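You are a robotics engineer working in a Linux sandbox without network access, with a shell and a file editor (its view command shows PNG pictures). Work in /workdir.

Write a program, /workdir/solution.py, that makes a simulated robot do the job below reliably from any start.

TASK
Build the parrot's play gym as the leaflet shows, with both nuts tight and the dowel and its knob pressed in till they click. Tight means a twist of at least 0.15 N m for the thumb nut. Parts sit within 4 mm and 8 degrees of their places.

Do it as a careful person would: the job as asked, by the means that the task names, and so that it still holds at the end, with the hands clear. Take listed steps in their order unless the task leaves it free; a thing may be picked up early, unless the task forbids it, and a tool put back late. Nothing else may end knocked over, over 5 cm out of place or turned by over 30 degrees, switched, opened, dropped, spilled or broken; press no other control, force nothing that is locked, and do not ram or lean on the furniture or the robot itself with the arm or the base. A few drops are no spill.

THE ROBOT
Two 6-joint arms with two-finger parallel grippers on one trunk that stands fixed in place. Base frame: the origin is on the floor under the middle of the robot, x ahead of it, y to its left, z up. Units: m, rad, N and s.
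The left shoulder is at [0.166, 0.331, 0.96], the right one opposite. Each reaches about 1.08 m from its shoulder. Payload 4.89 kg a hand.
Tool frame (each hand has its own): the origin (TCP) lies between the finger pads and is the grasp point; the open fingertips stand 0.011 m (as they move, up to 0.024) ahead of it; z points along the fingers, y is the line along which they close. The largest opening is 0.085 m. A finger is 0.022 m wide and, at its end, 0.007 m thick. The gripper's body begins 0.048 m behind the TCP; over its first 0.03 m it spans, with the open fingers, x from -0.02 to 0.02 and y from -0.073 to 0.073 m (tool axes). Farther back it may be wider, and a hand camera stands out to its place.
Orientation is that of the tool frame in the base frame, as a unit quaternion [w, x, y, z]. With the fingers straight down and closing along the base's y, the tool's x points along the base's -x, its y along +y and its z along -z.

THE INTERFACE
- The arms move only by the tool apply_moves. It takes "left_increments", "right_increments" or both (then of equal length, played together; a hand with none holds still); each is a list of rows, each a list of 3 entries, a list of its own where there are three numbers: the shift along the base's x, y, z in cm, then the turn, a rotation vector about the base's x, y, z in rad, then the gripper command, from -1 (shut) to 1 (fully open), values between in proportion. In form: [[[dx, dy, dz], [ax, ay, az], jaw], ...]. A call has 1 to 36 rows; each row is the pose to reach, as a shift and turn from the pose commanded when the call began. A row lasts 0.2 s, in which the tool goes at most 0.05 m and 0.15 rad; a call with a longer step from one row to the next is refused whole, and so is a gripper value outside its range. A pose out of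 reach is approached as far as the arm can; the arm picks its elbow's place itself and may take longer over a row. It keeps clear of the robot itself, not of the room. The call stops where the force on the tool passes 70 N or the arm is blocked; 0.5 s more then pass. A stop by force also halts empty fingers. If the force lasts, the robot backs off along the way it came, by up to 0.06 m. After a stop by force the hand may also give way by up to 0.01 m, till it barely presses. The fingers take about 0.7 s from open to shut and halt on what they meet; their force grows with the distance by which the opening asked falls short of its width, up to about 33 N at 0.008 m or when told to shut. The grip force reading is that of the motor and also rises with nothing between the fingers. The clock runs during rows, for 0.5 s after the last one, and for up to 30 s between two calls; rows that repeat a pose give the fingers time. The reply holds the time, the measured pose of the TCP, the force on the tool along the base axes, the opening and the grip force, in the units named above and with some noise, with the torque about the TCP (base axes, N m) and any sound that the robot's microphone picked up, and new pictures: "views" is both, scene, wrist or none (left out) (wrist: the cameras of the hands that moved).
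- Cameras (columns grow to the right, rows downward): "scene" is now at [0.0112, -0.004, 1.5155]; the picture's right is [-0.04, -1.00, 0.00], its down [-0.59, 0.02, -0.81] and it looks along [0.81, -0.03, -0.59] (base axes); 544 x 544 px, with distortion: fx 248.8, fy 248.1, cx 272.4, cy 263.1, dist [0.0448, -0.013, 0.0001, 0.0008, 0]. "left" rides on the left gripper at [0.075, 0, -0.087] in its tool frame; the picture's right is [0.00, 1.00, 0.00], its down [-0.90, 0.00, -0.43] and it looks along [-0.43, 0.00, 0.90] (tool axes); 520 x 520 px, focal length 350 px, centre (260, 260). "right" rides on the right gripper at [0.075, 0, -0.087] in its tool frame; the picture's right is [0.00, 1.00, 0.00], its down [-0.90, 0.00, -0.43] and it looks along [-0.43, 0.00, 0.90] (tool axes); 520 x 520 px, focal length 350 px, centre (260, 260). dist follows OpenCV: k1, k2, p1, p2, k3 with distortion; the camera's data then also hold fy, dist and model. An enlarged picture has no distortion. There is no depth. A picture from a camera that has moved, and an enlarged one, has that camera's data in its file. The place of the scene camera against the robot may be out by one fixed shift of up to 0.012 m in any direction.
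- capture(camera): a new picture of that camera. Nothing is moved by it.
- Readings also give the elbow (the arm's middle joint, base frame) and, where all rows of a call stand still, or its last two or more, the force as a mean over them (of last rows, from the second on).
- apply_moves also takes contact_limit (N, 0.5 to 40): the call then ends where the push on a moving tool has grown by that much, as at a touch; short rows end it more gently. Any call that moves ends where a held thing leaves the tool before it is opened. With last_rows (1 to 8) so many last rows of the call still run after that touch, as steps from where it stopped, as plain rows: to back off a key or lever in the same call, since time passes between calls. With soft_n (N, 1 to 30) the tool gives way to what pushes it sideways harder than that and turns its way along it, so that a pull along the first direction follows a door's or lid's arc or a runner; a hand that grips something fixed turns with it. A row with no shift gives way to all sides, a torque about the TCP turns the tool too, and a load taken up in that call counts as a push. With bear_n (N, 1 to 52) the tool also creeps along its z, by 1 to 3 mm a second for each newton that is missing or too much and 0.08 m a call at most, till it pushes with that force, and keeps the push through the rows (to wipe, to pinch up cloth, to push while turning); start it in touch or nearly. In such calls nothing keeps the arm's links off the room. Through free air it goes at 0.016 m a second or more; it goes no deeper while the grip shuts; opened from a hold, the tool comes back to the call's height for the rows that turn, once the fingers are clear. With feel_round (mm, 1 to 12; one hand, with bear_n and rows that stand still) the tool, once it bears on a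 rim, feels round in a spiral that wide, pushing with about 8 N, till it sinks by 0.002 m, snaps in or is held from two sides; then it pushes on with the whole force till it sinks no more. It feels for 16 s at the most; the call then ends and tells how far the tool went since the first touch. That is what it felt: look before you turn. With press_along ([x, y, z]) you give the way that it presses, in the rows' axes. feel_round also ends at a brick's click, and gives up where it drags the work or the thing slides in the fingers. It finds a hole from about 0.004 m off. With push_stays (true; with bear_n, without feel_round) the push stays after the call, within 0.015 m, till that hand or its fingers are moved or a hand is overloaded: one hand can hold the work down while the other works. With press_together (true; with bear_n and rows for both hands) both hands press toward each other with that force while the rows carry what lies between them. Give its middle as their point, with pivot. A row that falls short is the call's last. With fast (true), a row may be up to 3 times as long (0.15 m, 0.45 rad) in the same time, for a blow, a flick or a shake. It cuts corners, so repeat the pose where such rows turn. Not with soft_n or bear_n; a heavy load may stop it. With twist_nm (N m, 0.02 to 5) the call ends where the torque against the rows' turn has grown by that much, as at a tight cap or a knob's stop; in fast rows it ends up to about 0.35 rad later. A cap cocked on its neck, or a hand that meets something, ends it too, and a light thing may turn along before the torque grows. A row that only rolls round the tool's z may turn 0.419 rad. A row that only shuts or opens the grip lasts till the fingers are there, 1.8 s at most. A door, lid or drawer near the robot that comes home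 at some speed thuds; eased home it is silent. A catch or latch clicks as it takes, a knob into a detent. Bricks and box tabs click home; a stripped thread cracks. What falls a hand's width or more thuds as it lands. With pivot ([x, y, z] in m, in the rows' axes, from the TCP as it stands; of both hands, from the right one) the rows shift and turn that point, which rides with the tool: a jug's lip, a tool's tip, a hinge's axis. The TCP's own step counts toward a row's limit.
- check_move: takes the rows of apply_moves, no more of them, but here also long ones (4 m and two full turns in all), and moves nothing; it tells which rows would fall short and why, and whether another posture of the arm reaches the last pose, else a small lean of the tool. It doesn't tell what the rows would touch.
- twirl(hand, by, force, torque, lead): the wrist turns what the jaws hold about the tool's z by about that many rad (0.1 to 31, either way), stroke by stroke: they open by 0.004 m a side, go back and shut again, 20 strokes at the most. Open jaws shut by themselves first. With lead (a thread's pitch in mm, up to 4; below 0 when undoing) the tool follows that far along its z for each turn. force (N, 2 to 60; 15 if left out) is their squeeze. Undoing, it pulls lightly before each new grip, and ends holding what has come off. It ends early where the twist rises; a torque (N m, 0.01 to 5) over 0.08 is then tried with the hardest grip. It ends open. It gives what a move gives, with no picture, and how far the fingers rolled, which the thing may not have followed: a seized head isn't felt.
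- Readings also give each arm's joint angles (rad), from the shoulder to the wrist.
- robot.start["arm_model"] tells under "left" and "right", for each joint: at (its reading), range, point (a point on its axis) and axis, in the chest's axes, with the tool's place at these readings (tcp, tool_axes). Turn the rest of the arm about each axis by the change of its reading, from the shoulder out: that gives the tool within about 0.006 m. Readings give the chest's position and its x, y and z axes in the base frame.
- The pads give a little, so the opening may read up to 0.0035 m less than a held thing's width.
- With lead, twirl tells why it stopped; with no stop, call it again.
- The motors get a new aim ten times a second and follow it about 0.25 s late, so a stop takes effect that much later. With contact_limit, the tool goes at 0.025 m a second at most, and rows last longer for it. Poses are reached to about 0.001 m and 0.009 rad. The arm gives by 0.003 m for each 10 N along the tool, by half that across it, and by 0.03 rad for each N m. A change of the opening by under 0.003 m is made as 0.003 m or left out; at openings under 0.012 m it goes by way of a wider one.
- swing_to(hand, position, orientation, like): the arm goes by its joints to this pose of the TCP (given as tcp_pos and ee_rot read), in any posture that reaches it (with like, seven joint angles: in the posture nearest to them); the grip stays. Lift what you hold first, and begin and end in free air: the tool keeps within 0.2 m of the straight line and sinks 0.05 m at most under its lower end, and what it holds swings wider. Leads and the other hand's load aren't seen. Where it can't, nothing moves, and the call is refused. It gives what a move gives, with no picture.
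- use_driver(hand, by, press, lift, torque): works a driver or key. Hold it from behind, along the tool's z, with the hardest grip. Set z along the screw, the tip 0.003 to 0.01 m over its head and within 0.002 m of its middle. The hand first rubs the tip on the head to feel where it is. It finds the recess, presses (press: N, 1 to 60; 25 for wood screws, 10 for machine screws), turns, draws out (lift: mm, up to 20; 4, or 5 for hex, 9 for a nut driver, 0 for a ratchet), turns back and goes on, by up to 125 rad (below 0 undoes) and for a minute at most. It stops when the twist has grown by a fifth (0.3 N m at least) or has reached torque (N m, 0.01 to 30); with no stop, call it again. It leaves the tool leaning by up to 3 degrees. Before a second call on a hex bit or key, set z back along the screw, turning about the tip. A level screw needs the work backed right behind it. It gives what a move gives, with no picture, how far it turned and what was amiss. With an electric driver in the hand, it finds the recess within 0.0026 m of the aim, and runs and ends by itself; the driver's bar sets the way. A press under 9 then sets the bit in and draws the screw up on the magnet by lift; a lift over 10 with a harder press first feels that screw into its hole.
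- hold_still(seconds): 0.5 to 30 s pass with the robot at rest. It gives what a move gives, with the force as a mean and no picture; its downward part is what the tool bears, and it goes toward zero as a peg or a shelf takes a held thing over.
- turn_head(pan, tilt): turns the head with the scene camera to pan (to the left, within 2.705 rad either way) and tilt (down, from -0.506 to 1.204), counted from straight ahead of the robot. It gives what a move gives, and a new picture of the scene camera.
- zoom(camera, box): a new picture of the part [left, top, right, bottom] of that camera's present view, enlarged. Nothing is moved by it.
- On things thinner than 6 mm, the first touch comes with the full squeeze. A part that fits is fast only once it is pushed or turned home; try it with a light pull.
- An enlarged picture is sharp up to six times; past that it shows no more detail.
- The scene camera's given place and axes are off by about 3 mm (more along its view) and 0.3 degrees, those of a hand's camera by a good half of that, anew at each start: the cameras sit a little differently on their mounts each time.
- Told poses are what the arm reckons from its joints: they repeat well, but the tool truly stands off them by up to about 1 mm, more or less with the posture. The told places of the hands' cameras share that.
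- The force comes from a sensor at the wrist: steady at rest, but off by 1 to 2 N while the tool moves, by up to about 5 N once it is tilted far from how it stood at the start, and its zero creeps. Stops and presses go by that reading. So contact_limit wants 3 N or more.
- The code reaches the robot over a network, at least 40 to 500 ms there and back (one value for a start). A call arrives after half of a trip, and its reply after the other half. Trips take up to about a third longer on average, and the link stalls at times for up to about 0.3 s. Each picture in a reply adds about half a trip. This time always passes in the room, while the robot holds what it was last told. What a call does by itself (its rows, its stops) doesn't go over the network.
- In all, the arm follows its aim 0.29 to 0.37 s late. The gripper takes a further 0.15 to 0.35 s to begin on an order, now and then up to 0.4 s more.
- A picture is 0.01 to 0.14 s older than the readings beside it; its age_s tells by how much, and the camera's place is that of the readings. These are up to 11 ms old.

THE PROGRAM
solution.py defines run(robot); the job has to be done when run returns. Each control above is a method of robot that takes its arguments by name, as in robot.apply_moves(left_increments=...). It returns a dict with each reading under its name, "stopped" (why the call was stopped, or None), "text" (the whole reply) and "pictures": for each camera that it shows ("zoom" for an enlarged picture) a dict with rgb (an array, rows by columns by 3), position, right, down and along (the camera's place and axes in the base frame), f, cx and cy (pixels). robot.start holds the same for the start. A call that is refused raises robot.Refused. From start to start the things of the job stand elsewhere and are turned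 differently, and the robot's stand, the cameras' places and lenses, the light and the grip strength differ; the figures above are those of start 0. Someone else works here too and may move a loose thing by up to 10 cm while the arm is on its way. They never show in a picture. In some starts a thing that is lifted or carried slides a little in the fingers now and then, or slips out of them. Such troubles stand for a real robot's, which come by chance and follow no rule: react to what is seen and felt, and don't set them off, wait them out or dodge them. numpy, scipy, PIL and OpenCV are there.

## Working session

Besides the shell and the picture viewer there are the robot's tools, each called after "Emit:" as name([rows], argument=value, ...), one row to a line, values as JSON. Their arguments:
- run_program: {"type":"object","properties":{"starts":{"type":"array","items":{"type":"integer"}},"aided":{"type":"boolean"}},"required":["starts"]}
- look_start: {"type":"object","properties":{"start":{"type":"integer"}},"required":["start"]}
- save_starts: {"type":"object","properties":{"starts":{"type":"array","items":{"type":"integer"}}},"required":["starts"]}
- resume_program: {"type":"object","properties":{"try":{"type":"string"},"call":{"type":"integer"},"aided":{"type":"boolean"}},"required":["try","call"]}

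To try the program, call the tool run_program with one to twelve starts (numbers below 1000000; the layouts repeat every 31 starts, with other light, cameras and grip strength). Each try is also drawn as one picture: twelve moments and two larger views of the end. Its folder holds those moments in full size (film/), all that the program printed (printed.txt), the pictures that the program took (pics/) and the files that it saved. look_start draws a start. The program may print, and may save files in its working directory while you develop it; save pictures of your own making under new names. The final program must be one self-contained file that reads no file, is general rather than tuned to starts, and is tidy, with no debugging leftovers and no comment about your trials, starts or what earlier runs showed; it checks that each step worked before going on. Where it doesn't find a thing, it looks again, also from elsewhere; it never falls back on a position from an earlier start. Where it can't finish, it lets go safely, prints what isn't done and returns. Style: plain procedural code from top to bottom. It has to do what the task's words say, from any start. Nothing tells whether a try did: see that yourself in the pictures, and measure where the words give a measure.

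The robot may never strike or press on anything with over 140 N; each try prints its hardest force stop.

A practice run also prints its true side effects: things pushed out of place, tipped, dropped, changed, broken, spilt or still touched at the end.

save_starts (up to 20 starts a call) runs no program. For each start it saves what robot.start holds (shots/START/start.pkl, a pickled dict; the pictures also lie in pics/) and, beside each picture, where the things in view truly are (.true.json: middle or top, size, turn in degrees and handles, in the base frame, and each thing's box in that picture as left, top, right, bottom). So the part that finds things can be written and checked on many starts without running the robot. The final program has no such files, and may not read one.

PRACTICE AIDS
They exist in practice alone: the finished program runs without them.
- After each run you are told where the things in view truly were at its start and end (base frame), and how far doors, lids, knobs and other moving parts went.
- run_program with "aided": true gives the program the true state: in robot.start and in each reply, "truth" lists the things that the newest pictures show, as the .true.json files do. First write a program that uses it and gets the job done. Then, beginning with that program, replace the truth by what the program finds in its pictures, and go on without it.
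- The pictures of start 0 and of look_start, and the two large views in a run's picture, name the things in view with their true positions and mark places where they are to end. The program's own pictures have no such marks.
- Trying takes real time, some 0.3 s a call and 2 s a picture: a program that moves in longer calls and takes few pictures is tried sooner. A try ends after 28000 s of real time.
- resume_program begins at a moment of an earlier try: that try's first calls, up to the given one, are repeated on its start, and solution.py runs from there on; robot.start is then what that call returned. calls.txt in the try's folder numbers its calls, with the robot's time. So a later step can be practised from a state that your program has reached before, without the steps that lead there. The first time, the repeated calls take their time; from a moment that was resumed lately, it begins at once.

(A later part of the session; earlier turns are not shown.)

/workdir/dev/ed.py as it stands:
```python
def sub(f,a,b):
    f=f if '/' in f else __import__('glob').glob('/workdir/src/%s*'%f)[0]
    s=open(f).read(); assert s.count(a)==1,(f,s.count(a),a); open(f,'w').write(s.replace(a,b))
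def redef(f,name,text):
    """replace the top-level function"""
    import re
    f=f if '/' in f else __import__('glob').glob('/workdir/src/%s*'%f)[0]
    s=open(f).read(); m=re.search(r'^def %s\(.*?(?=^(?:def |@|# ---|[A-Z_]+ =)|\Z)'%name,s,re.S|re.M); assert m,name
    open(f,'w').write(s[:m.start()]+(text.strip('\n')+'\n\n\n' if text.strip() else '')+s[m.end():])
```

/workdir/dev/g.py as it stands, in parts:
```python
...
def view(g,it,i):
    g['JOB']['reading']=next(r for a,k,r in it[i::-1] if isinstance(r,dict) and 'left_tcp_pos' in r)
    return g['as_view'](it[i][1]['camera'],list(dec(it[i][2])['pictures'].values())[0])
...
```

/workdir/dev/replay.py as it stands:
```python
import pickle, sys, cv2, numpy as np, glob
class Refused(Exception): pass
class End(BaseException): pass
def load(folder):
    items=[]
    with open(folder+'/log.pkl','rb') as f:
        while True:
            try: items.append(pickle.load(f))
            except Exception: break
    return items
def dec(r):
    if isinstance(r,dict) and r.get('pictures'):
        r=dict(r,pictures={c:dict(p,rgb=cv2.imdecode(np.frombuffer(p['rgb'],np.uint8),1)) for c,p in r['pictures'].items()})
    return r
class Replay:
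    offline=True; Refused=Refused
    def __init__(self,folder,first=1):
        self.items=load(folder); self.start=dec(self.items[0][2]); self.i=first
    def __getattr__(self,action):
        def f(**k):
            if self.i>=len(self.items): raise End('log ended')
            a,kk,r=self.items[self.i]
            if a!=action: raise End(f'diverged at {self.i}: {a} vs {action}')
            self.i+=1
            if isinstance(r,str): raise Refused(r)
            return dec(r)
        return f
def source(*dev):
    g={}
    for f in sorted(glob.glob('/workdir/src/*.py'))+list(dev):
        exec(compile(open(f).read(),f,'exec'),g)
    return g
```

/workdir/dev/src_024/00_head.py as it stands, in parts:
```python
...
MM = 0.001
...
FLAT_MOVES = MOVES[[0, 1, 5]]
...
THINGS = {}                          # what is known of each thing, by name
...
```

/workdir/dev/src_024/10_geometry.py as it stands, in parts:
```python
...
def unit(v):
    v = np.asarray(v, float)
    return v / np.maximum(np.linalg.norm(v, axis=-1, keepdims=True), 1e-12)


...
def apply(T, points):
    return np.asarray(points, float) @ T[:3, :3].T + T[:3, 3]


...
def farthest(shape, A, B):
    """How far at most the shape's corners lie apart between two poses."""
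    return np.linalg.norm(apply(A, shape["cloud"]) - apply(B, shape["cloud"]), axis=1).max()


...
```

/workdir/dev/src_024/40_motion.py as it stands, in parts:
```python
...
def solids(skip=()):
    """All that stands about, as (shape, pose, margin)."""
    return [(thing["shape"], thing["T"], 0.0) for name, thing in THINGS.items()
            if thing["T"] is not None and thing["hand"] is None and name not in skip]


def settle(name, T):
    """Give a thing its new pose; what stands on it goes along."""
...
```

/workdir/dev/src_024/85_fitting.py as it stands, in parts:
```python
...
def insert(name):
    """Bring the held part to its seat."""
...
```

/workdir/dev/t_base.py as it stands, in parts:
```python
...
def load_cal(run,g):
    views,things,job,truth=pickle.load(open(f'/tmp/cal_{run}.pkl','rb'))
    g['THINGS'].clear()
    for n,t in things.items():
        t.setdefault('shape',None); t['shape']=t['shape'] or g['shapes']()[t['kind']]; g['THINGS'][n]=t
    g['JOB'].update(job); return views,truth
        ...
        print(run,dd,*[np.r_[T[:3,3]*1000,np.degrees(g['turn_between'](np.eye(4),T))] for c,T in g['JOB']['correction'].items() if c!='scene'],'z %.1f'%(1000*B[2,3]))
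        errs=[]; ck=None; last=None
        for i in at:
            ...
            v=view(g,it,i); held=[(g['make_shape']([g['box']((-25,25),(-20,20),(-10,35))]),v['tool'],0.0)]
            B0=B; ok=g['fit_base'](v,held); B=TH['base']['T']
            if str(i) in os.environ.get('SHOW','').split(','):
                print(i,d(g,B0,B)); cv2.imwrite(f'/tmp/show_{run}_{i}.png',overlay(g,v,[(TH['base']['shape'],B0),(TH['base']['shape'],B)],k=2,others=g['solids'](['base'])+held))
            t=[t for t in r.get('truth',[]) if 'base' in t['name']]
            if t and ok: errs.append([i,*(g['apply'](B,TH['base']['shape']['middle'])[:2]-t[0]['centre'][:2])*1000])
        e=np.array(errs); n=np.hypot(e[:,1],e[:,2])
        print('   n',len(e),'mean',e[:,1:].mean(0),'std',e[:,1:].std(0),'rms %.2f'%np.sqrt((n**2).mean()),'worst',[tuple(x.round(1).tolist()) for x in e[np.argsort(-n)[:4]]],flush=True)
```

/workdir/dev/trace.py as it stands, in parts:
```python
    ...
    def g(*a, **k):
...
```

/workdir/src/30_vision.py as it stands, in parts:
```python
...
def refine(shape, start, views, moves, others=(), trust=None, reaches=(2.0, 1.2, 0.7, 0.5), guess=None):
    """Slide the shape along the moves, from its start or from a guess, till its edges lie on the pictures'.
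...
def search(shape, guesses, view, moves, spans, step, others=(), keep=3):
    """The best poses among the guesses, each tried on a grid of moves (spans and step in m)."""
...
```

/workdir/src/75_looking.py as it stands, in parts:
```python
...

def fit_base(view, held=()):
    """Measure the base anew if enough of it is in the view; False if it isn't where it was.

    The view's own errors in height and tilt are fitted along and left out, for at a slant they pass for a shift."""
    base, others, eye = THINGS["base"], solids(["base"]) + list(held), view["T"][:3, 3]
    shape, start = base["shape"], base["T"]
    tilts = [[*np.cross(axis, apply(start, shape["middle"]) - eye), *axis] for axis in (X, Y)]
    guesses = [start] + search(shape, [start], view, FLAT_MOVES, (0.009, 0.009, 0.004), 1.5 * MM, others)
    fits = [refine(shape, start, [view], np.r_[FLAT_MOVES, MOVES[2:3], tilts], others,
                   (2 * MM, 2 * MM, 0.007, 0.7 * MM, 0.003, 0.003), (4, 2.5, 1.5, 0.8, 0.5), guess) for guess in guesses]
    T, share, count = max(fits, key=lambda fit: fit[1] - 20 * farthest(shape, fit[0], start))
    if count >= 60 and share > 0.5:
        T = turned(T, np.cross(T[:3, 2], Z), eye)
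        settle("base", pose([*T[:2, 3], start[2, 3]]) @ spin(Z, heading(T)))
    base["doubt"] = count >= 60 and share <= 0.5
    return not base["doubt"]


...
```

View /workdir/dev/a.png

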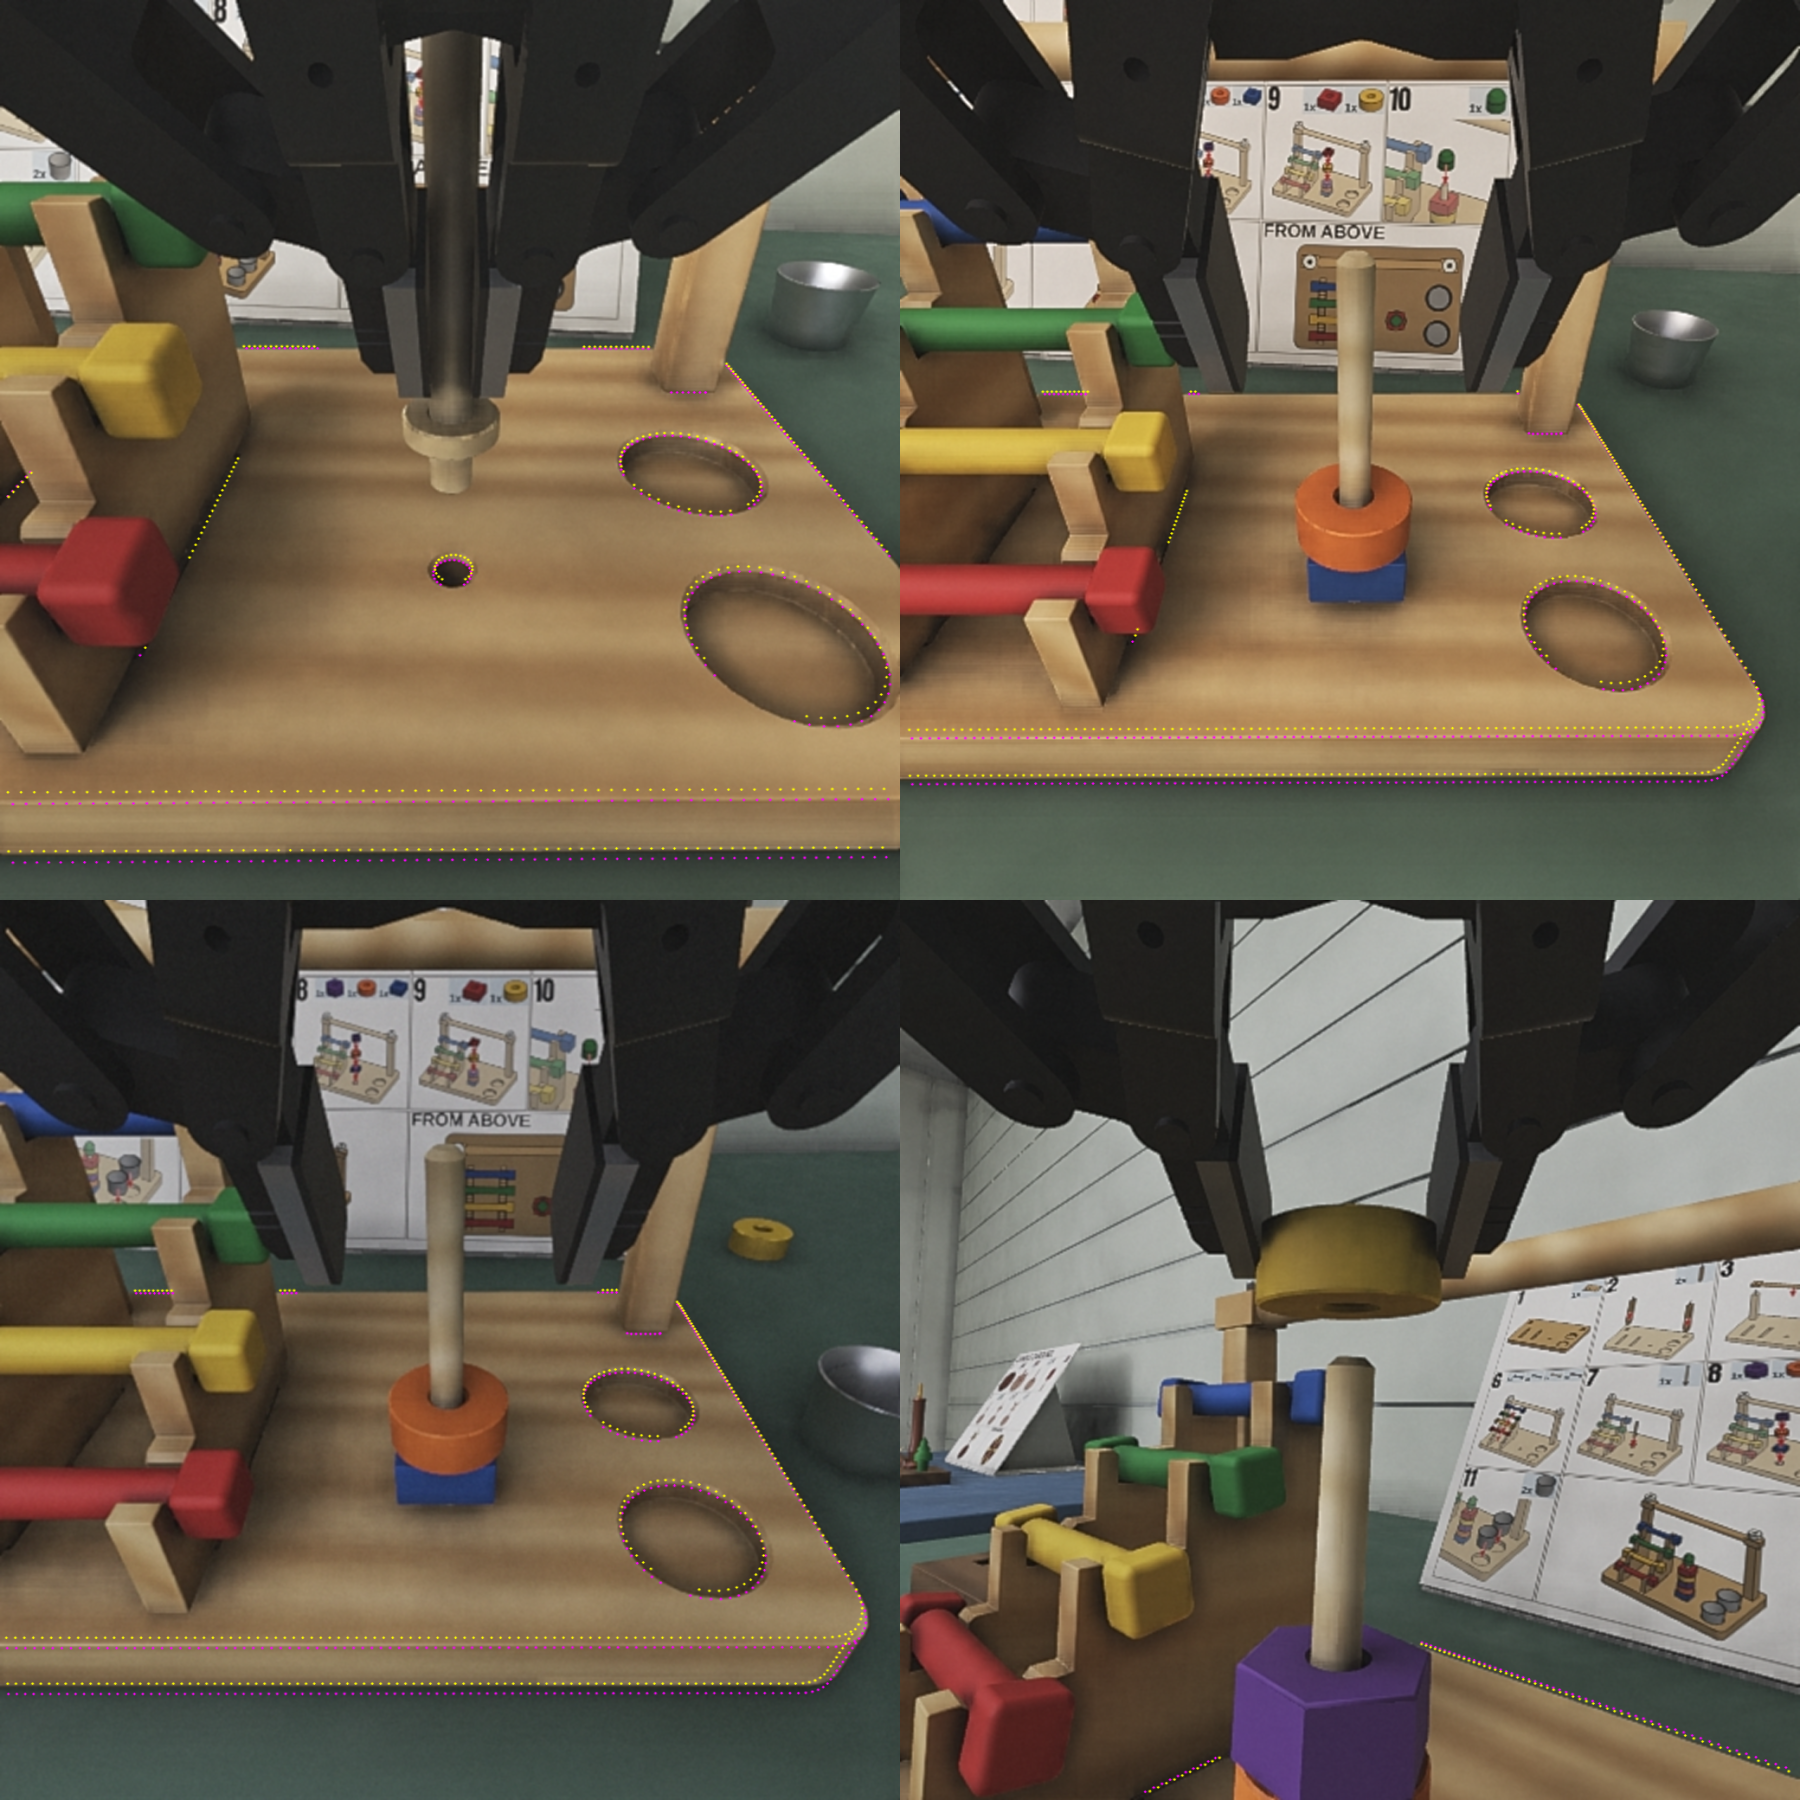

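```bash
cd /workdir; for v in a b c; do rm -rf /tmp/s_$v; cp -r src /tmp/s_$v; done
sed -i 's/(2 \* MM, 2 \* MM, 0.007, 0.7 \* MM, 0.003, 0.003)/np.array((2 * MM, 2 * MM, 0.007, 0.7 * MM, 0.003, 0.003))\/4/' /tmp/s_a/75*
sed -i 's/(2 \* MM, 2 \* MM, 0.007, 0.7 \* MM, 0.003, 0.003)/np.array((2 * MM, 2 * MM, 0.007, 0.7 * MM, 0.003, 0.003))\/8/' /tmp/s_b/75*
sed -i 's/(2 \* MM, 2 \* MM, 0.007, 0.7 \* MM, 0.003, 0.003)/(0.35 * MM, 0.35 * MM, 0.0015, 1e-6, 1e-6, 1e-6)/' /tmp/s_c/75*
(OMP_NUM_THREADS=1 python dev/t_base.py /tmp/s_a,/tmp/s_b,/tmp/s_c 024_start10 022_start4 022_start9 > /tmp/o1.txt 2>&1) & OMP_NUM_THREADS=1 python dev/t_base.py /tmp/s_a,/tmp/s_b,/tmp/s_c 024_start13 024_start3 022_start15 > /tmp/o2.txt 2>&1; wait; cat /tmp/o1.txt /tmp/o2.txt | cut -c1-190 | sed 's/\[.*z [0-9.]*$//' | paste - -
```

```text
024_start10 /tmp/s_a 	   n 72 mean [ 0.86 -0.93] std [0.68 0.4 ] rms 1.49 worst [(768.0, 2.3, -1.3), (806.0, 2.2, -1.1), (910.0, 2.3, -0.2), (149.0, 1.3, -1.9)]
024_start10 /tmp/s_b 	   n 71 mean [ 0.86 -0.84] std [0.64 0.36] rms 1.41 worst [(806.0, 2.1, -1.1), (910.0, 2.3, -0.3), (904.0, 2.1, -0.7), (441.0, 1.5, -1.5)]
024_start10 /tmp/s_c 	   n 71 mean [ 0.83 -0.83] std [0.69 0.44] rms 1.43 worst [(806.0, 2.2, -1.1), (426.0, 1.8, -1.4), (149.0, 1.3, -1.8), (910.0, 2.2, -0.2)]
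022_start4 /tmp/s_a 	   n 58 mean [-0.05 -0.16] std [0.55 0.24] rms 0.62 worst [(582.0, -1.2, 0.3), (578.0, -1.0, 0.2), (460.0, -1.0, 0.0), (479.0, -0.9, 0.2)]
022_start4 /tmp/s_b 	   n 58 mean [-0.08 -0.16] std [0.48 0.23] rms 0.56 worst [(460.0, -1.0, -0.0), (582.0, -0.9, 0.3), (479.0, -0.8, 0.0), (441.0, -0.7, -0.4)]
022_start4 /tmp/s_c 	   n 58 mean [-0.08 -0.15] std [0.53 0.26] rms 0.62 worst [(582.0, -1.2, 0.3), (460.0, -1.0, -0.1), (578.0, -0.9, 0.2), (276.0, -0.8, 0.1)]
022_start9 /tmp/s_a 	   n 81 mean [-0.03  0.45] std [0.49 0.21] rms 0.70 worst [(136.0, 2.3, 0.7), (134.0, 1.6, 0.6), (595.0, 0.4, 1.2), (634.0, 1.0, 0.7)]
022_start9 /tmp/s_b 	   n 78 mean [-0.12  0.43] std [0.32 0.13] rms 0.57 worst [(165.0, -0.7, 0.8), (163.0, -0.7, 0.7), (159.0, -0.6, 0.8), (173.0, -0.8, 0.4)]
022_start9 /tmp/s_c 	   n 80 mean [-0.07  0.44] std [0.38 0.17] rms 0.61 worst [(595.0, 0.6, 0.9), (159.0, -0.6, 0.9), (634.0, 0.8, 0.6), (165.0, -0.7, 0.8)]
024_start13 /tmp/s_a 	   n 52 mean [-1.02 -0.22] std [1.76 0.69] rms 2.16 worst [(1141.0, -4.9, -0.1), (1055.0, -4.9, -0.1), (1139.0, -4.9, -0.1), (1053.0, -4.5, -0.4)]
024_start13 /tmp/s_b 	   n 42 mean [-0.28 -0.3 ] std [0.96 0.91] rms 1.39 worst [(1042.0, -1.7, -2.1), (906.0, -1.7, -2.1), (1040.0, -1.7, -2.1), (840.0, -2.0, -1.4)]
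024_start13 /tmp/s_c 	   n 49 mean [-0.41 -0.43] std [0.9  0.89] rms 1.40 worst [(1040.0, -1.7, -2.1), (1042.0, -1.7, -2.1), (906.0, -1.7, -2.1), (840.0, -2.2, -1.5)]
024_start3 /tmp/s_a 	   n 49 mean [-0.07 -0.18] std [0.7  0.33] rms 0.80 worst [(43.0, -1.9, 0.4), (41.0, -1.7, 0.4), (1213.0, 1.3, -0.7), (51.0, -1.3, 0.2)]
024_start3 /tmp/s_b 	   n 46 mean [-0.02 -0.15] std [0.55 0.31] rms 0.65 worst [(1213.0, 1.2, -0.5), (805.0, -1.2, 0.0), (1215.0, 1.0, -0.6), (1219.0, 1.0, -0.4)]
024_start3 /tmp/s_c 	   n 49 mean [-0.05 -0.09] std [0.75 0.37] rms 0.84 worst [(43.0, -1.9, 0.4), (41.0, -1.8, 0.5), (1213.0, 1.3, -0.6), (51.0, -1.4, 0.2)]
022_start15 /tmp/s_a 	   n 65 mean [-0.   -0.51] std [0.77 0.47] rms 1.04 worst [(525.0, 1.8, -0.3), (506.0, 1.7, -0.2), (372.0, -1.2, -1.2), (219.0, -1.3, -1.0)]
022_start15 /tmp/s_b 	   n 64 mean [ 0.01 -0.49] std [0.68 0.42] rms 0.94 worst [(525.0, 1.6, -0.3), (396.0, -0.9, -1.3), (219.0, -1.3, -0.9), (390.0, -1.1, -1.1)]
022_start15 /tmp/s_c 	   n 65 mean [-0.07 -0.45] std [0.79 0.48] rms 1.03 worst [(372.0, -1.4, -1.2), (390.0, -1.3, -1.1), (376.0, -1.3, -1.0), (219.0, -1.3, -1.0)]
```

```bash
cd /workdir; cat > /tmp/e.py <<'E'
import sys; sys.path.insert(0,'dev')
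from ed import *
redef('75','fit_base','''
def fit_base(view, held=()):
    """Measure the base anew, as far as the view shows enough of it; False if it isn't where it was."""
    base, others = THINGS["base"], solids(["base"]) + list(held)
    shape, start = base["shape"], base["T"]
    guesses = [start] + search(shape, [start], view, FLAT_MOVES, (0.009, 0.009, 0.004), 1.5 * MM, others)
    fits = [refine(shape, start, [view], FLAT_MOVES, others, (0.4 * MM, 0.4 * MM, 0.002), (4, 2.5, 1.5, 0.8, 0.5), guess)
            for guess in guesses]
    T, share, count = max(fits, key=lambda fit: fit[1] - 10 * farthest(shape, fit[0], start))
    if count >= 60 and share > 0.5:
        settle("base", T)
    base["doubt"] = count >= 60 and share <= 0.5
    return not base["doubt"]
''')
s=open('/workdir/dev/t_base.py').read()
s=s.replace("            if t and ok:","""            if t and not ok: print('   False at',i,((g['apply'](B,TH['base']['shape']['middle'])[:2]-t[0]['centre'][:2])*1000),end=';')
            if t and ok:""")
open('/workdir/dev/t_base.py','w').write(s)
E
python /tmp/e.py; (OMP_NUM_THREADS=1 python dev/t_base.py src 024_start10 022_start4 022_start9 > /tmp/o1.txt 2>&1) & OMP_NUM_THREADS=1 python dev/t_base.py src 024_start13 024_start3 022_start15 > /tmp/o2.txt 2>&1; wait; cat /tmp/o1.txt /tmp/o2.txt | sed 's/\[.*z [0-9.]*$//' | paste - -
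```

```text
024_start10 src 	   False at 428 [ 1.89 -1.4 ];   n 71 mean [ 0.81 -0.83] std [0.71 0.44] rms 1.43 worst [(806.0, 2.2, -1.1), (426.0, 1.9, -1.4), (149.0, 1.3, -1.9), (910.0, 2.2, -0.2)]
022_start4 src 	   n 58 mean [-0.07 -0.15] std [0.51 0.26] rms 0.60 worst [(460.0, -1.0, -0.1), (276.0, -0.9, 0.1), (171.0, -0.8, 0.3), (453.0, -0.8, 0.0)]
022_start9 src 	   False at 134 [-0.87  0.34];   n 80 mean [-0.07  0.44] std [0.38 0.18] rms 0.62 worst [(595.0, 0.6, 1.1), (159.0, -0.6, 0.9), (634.0, 0.8, 0.6), (165.0, -0.7, 0.8)]
024_start13 src 	   False at 66 [0.43 0.56];   False at 827 [-1.71 -1.38];   False at 829 [-1.71 -1.38];   False at 843 [-2.27 -1.48];   False at 876 [ 84.   -12.24];   False at 883 [ 84.   -12.24];   False at 885 [ 84.   -12.24];   False at 896 [ 84.   -12.24];   False at 898 [ 84.   -12.24];   False at 945 [-1.78 -2.  ];   False at 947 [-1.78 -2.  ];   False at 992 [-1.78 -2.  ];   False at 1053 [-1.78 -2.  ];   False at 1055 [-1.78 -2.  ];   n 51 mean [-0.51 -0.42] std [0.96 0.85] rms 1.44 worst [(840.0, -2.3, -1.5), (906.0, -1.8, -2.0), (1042.0, -1.8, -2.0), (1040.0, -1.8, -2.0)]
024_start3 src 	   n 49 mean [-0.05 -0.09] std [0.77 0.38] rms 0.86 worst [(43.0, -2.0, 0.4), (41.0, -2.0, 0.5), (1213.0, 1.3, -0.7), (51.0, -1.4, 0.2)]
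022_start15 src 	   n 65 mean [-0.08 -0.44] std [0.8  0.49] rms 1.04 worst [(372.0, -1.4, -1.2), (219.0, -1.3, -1.0), (390.0, -1.3, -1.0), (525.0, 1.6, -0.3)]
```

```bash
cd /workdir; python - <<'E'
s=open('/workdir/dev/t_base.py').read()
s=s.replace("            t=[t for t in r.get","""            if os.environ.get('TOL'):
                sh=TH['base']['shape']; ot=g['solids'](['base'])+held
                def both(T):
                    gs=[T]+g['search'](sh,[T],v,g['FLAT_MOVES'],(0.009,0.009,0.004),0.0015,ot)
                    f=max([g['refine'](sh,T,[v],g['FLAT_MOVES'],ot,(4e-4,4e-4,0.002),(4,2.5,1.5,0.8,0.5),x) for x in gs],key=lambda f:f[1]-10*g['farthest'](sh,f[0],T))
                    return f[1],g['refine'](sh,f[0],[v],g['FLAT_MOVES'],ot,(4e-4,4e-4,0.002),(4,))[1],f[2]
                a=np.random.rand()*6.28; sft=np.array([np.cos(a),np.sin(a),0])*np.random.uniform(0.02,0.08)
                x=both(B); g['settle']('base',g['shifted'](B,sft)); ot=g['solids'](['base'])+held; y=both(TH['base']['T']); g['settle']('base',B)
                tol.append([i,*x,*y])
            t=[t for t in r.get""").replace("errs=[];","errs=[]; tol=[];").replace("        e=np.array(errs)","""        if tol:
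            t=np.array(tol); t=t[t[:,3]>=60]; print('lowest true',t[np.argsort(t[:,1])[:9],:4].tolist().__repr__().replace('0000000','')[:0],*[x.round(2) for x in t[np.argsort(t[:,1])[:9],:4]]); t=t[t[:,6]>=60]; print('moved tight',np.percentile(t[:,4],[50,75,90,100]),'wide',np.percentile(t[:,5],[50,75,90,100]))
        e=np.array(errs)""")
open('/workdir/dev/t_base.py','w').write(s)
E
export TOL=1; (OMP_NUM_THREADS=1 python dev/t_base.py src 024_start10 > /tmp/o1.txt 2>&1) & OMP_NUM_THREADS=1 python dev/t_base.py src 024_start13 > /tmp/o2.txt 2>&1; wait; cat /tmp/o1.txt /tmp/o2.txt | grep -o -e "lowest.*" -e "moved.*" -e "Error.*"
```

```text
lowest true  [428.     0.44   0.95  94.  ] [601.     0.62   0.9  304.  ] [605.     0.68   0.96 412.  ] [599.     0.68   0.91 406.  ] [768.     0.72   0.99 389.  ] [583.     0.72   0.87 305.  ] [825.     0.74   1.   412.  ] [147.     0.75   0.93 285.  ] [426.     0.77   0.87 134.  ]
moved tight [0.14 0.19 0.25 0.49] wide [0.24 0.38 0.46 0.89]
lowest true  [885.   0.   0.  98.] [883.     0.     0.02 120.  ] [827.     0.     0.98  64.  ] [829.     0.02   1.    63.  ] [896.     0.1    0.21 304.  ] [876.     0.11   0.21 371.  ] [898.     0.12   0.2  277.  ] [945.     0.32   0.9  112.  ] [1053.      0.39    1.    102.  ]
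moved tight [0.14 0.23 0.27 0.59] wide [0.23 0.33 0.42 0.71]
```

```bash
cd /workdir; cat > /tmp/e.py <<'E'
import sys; sys.path.insert(0,'dev')
from ed import *
redef('75','fit_base','''
def fit_base(view, held=()):
    """Measure the base anew, as far as the view shows enough of it; False if it isn't where it was."""
    base, others = THINGS["base"], solids(["base"]) + list(held)
    shape, start, trust = base["shape"], base["T"], (0.4 * MM, 0.4 * MM, 0.002)
    guesses = [start] + search(shape, [start], view, FLAT_MOVES, (0.009, 0.009, 0.004), 1.5 * MM, others)
    fits = [refine(shape, start, [view], FLAT_MOVES, others, trust, (4, 2.5, 1.5, 0.8, 0.5), guess) for guess in guesses]
    T, share, count = max(fits, key=lambda fit: fit[1] - 10 * farthest(shape, fit[0], start))
    base["doubt"] = count >= 60 and share <= 0.5 and refine(shape, T, [view], FLAT_MOVES, others, trust, [4])[1] < 0.75
    if count >= 60 and share > 0.5:
        settle("base", T)
    return not base["doubt"]
''')
E
python /tmp/e.py; cat > dev/t_mate.py <<'E'
"""t_mate.py run... : the dowel's tip as seen in the pictures taken while lining up the chews"""
import sys,copy,os; sys.path.insert(0,'dev')
from g import *
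exec(open('dev/t_base.py').read().split('for run in sys')[0].split('from g import *')[1])
def along_fit(g,view,name,held,trust_along):
    globals().update({k:g[k] for k in ('unit','apply','Z','MM','refine','solids','THINGS','farthest','turned')})
    thing, others = THINGS[name], solids([name]) + list(held)
    shape, foot = thing["shape"], thing["T"][:3, 3]
    across = unit(np.cross(Z, foot - view["T"][:3, 3])); axis = np.cross(across, Z)
    lever=foot - apply(thing["T"], shape["middle"])
    moves = np.array([[*np.cross(lever, axis), *axis], [*across, 0, 0, 0],[*np.cross(lever, across), *across],[*axis,0,0,0]])
    T,share,count=refine(shape,thing['T'],[view],moves,others,(0.008,0.6*MM,*trust_along),(3,1.5,1,0.7,0.5))
    top=shape['high']*Z; dd=apply(T,top)-apply(thing['T'],top); df=T[:3,3]-foot
    return 'tip along %4.1f across %4.1f foot along %4.1f s%.2f n%d'%(dd@axis*1000,dd@across*1000,df@axis*1000,share,count)
for run in sys.argv[1:]:
    it=load('runs/'+run); cks=sorted(int(os.path.basename(f)[:-4]) for f in glob.glob(f'runs/{run}/ck/*.pkl'))
    tr=open(f'runs/{run}/trace.txt').read().splitlines()
    g=source(); views,_=load_cal(run,g); TH=g['THINGS']; g['calibrate'](views); z=TH['base']['T'][2,3]; print(run)
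    part=None; first=False
    for l in tr:
        i=int(l[1:].split()[0])
        if ' plan ' in l: part=next((n for n in g['ORDER'] if 'plan '+n in l),None); first=True; hand=l.split(part)[1][:22] if part else ''
        if ' threaded' in l: print('      ',l.split('] ')[1][:30])
        if ' in hand ' in l and part and 'dowel' in TH[part]['mates']:
            if first:
                things=pickle.load(open(f'runs/{run}/ck/{max(c for c in cks if c<=i)}.pkl','rb'))[0]
                for n,t in things.items():
                    if t['kind'] in g['shapes'](): t['shape']=g['shapes']()[t['kind']]
                TH.update(things); TH[part]['T']=None; B=TH['base']['T']; g['settle']('base',g['shifted'](B,g['Z']*(z-B[2,3])))
            v=view(g,it,i); held=[(TH[part]['shape'],g['pose']([*g['seat_pose'](part)[:2,3],v['tool'][2,3]-0.03]),0.001)]
            g['fit_base'](v,held); el=np.degrees(np.arcsin(-g['unit'](g['apply'](TH['dowel']['T'],TH['dowel']['shape']['high']*g['Z'])-v['T'][:3,3])[2]))
            if first: print(i,part.ljust(15),'el %2.0f'%el,along_fit(g,v,'dowel',held,(0.008,0.0006)),'|',along_fit(g,v,'dowel',held,(0.003,0.0003)),end='')
            first=False
E
(OMP_NUM_THREADS=1 python dev/t_mate.py 024_start10 022_start4 022_start9 > /tmp/o1.txt 2>&1) & OMP_NUM_THREADS=1 python dev/t_mate.py 024_start13 024_start3 022_start15 > /tmp/o2.txt 2>&1; wait; cat /tmp/o1.txt /tmp/o2.txt | cut -c1-190
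```

```text
024_start10
740 blue block      el 40 tip along -0.7 across  0.5 foot along -0.5 s0.89 n186 | tip along -0.6 across  0.5 foot along -0.4 s0.90 n186        threaded True calls 1 F[0.2 0
759 orange wheel    el 39 tip along  1.7 across  0.6 foot along  0.5 s0.79 n130 | tip along  0.0 across  0.5 foot along  0.0 s0.55 n128        threaded True calls 3 F[0.2 0
780 purple hexagon  el 47 tip along -0.4 across  0.0 foot along -0.1 s0.91 n110 | tip along -0.3 across  0.0 foot along -0.1 s0.92 n110        threaded True calls 1 F[ 0.9 
799 yellow wheel    el 31 tip along -0.1 across -0.5 foot along -0.0 s0.94 n108 | tip along -0.1 across -0.5 foot along -0.0 s0.94 n108        threaded True calls 1 F[1.1 0
818 red block       el 57 tip along  0.7 across -0.6 foot along  0.2 s0.82 n76 | tip along  0.1 across -0.6 foot along  0.0 s0.67 n83        threaded True calls 1 F[0.3 0
837 green knob      el 57 tip along  0.6 across  0.1 foot along  0.2 s0.82 n80 | tip along  0.0 across  0.2 foot along  0.0 s0.70 n80        threaded True calls 4 F[0.3 0
022_start4
434 blue block      el 41 tip along -0.2 across -0.6 foot along  0.1 s0.86 n185 | tip along -0.1 across -0.6 foot along -0.0 s0.88 n185        threaded True calls 1 F[1.2 1
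453 orange wheel    el 40 tip along -0.4 across -0.3 foot along -0.1 s0.95 n130 | tip along -0.3 across -0.3 foot along -0.1 s0.95 n130        threaded True calls 1 F[0.5 0
472 purple hexagon  el 40 tip along -1.5 across  0.2 foot along -0.4 s0.84 n118 | tip along -0.0 across  0.2 foot along  0.0 s0.48 n116        threaded True calls 1 F[0.5 1
491 yellow wheel    el 62 tip along -0.1 across  0.2 foot along -0.0 s1.00 n34 | tip along -0.0 across  0.2 foot along -0.0 s1.00 n34        threaded True calls 1 F[-0.3 
510 red block       el 33 tip along -0.1 across -0.1 foot along -0.0 s0.91 n92 | tip along -0.1 across -0.1 foot along -0.0 s0.91 n92        threaded True calls 1 F[0.7 0
529 green knob      el 57 tip along -0.7 across  1.1 foot along -0.2 s0.88 n80 | tip along -0.5 across  1.1 foot along -0.2 s0.89 n80        threaded True calls 1 F[0.  0
022_start9
024_start13
600 blue block      el 39 tip along -1.1 across  1.3 foot along -0.3 s0.60 n184 | tip along -0.2 across  1.5 foot along -0.1 s0.50 n186        threaded True calls 45 F[-2.1
681 orange wheel    el 50 tip along -0.4 across -3.2 foot along -0.1 s0.57 n88 | tip along -0.1 across -3.2 foot along -0.0 s0.57 n83        threaded True calls 59 F[-0.3
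783 purple hexagon  el 51 tip along -0.0 across -0.2 foot along -0.0 s0.08 n75 | tip along -0.0 across -0.2 foot along -0.0 s0.08 n75        threaded True calls 10 F[ 0.1
825 yellow wheel    el  3 tip along -0.0 across -0.1 foot along -0.0 s0.56 n90 | tip along -0.0 across -0.1 foot along -0.0 s0.56 n90        threaded True calls 6 F[-3.  
876 yellow wheel    el 63 tip along -0.0 across -0.2 foot along -0.0 s0.11 n71 | tip along -0.0 across -0.2 foot along -0.0 s0.11 n71896 yellow wheel    el 42 tip along  0.0 across  0.1 foot
945 red block       el 13 tip along  0.8 across  0.4 foot along  0.2 s0.88 n86 | tip along  0.1 across  0.5 foot along  0.0 s0.85 n86        threaded True calls 41 F[-3. 
1040 green knob      el -3 tip along  0.0 across  0.0 foot along  0.0 s0.00 n0 | tip along  0.0 across  0.0 foot along  0.0 s0.00 n01053 green knob      el  3 tip along -0.0 across  1.2 foot
024_start3
838 blue block      el 40 tip along -1.6 across  0.3 foot along -0.8 s0.82 n185 | tip along -0.1 across  0.4 foot along -0.0 s0.60 n184        threaded True calls 1 F[-1.7 
857 orange wheel    el 40 tip along  1.6 across  0.2 foot along  0.4 s0.95 n132 | tip along -0.0 across  0.2 foot along -0.0 s0.66 n128        threaded True calls 1 F[-1.9 
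876 purple hexagon  el 48 tip along  0.1 across -1.0 foot along  0.0 s0.67 n108 | tip along -0.1 across -1.0 foot along -0.0 s0.62 n112        threaded True calls 9 F[-1.1 
022_start15
480 blue block      el 41 tip along  0.2 across  0.0 foot along  0.2 s0.90 n186 | tip along  0.2 across  0.0 foot along  0.1 s0.90 n186        threaded True calls 1 F[ 1.5 
499 orange wheel    el 41 tip along -0.7 across -0.0 foot along -0.2 s0.91 n132 | tip along -0.4 across -0.0 foot along -0.2 s0.88 n132        threaded True calls 1 F[-1.6 
518 purple hexagon  el 48 tip along -0.7 across  0.3 foot along -0.2 s0.94 n112 | tip along -0.4 across  0.3 foot along -0.2 s0.94 n112        threaded True calls 1 F[-1.  
537 yellow wheel    el 63 tip along -0.1 across  0.5 foot along -0.1 s0.97 n37 | tip along -0.0 across  0.5 foot along -0.0 s1.00 n36        threaded True calls 1 F[ 0.  
556 red block       el 63 tip along -0.1 across  0.2 foot along -0.0 s0.82 n38 | tip along -0.0 across  0.2 foot along -0.0 s0.82 n38        threaded True calls 1 F[-0.2 
576 green knob      el 63 tip along -0.2 across -0.1 foot along -0.1 s0.93 n54 | tip along -0.2 across -0.1 foot along -0.1 s0.93 n54        threaded True calls 1 F[-0.2 
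```

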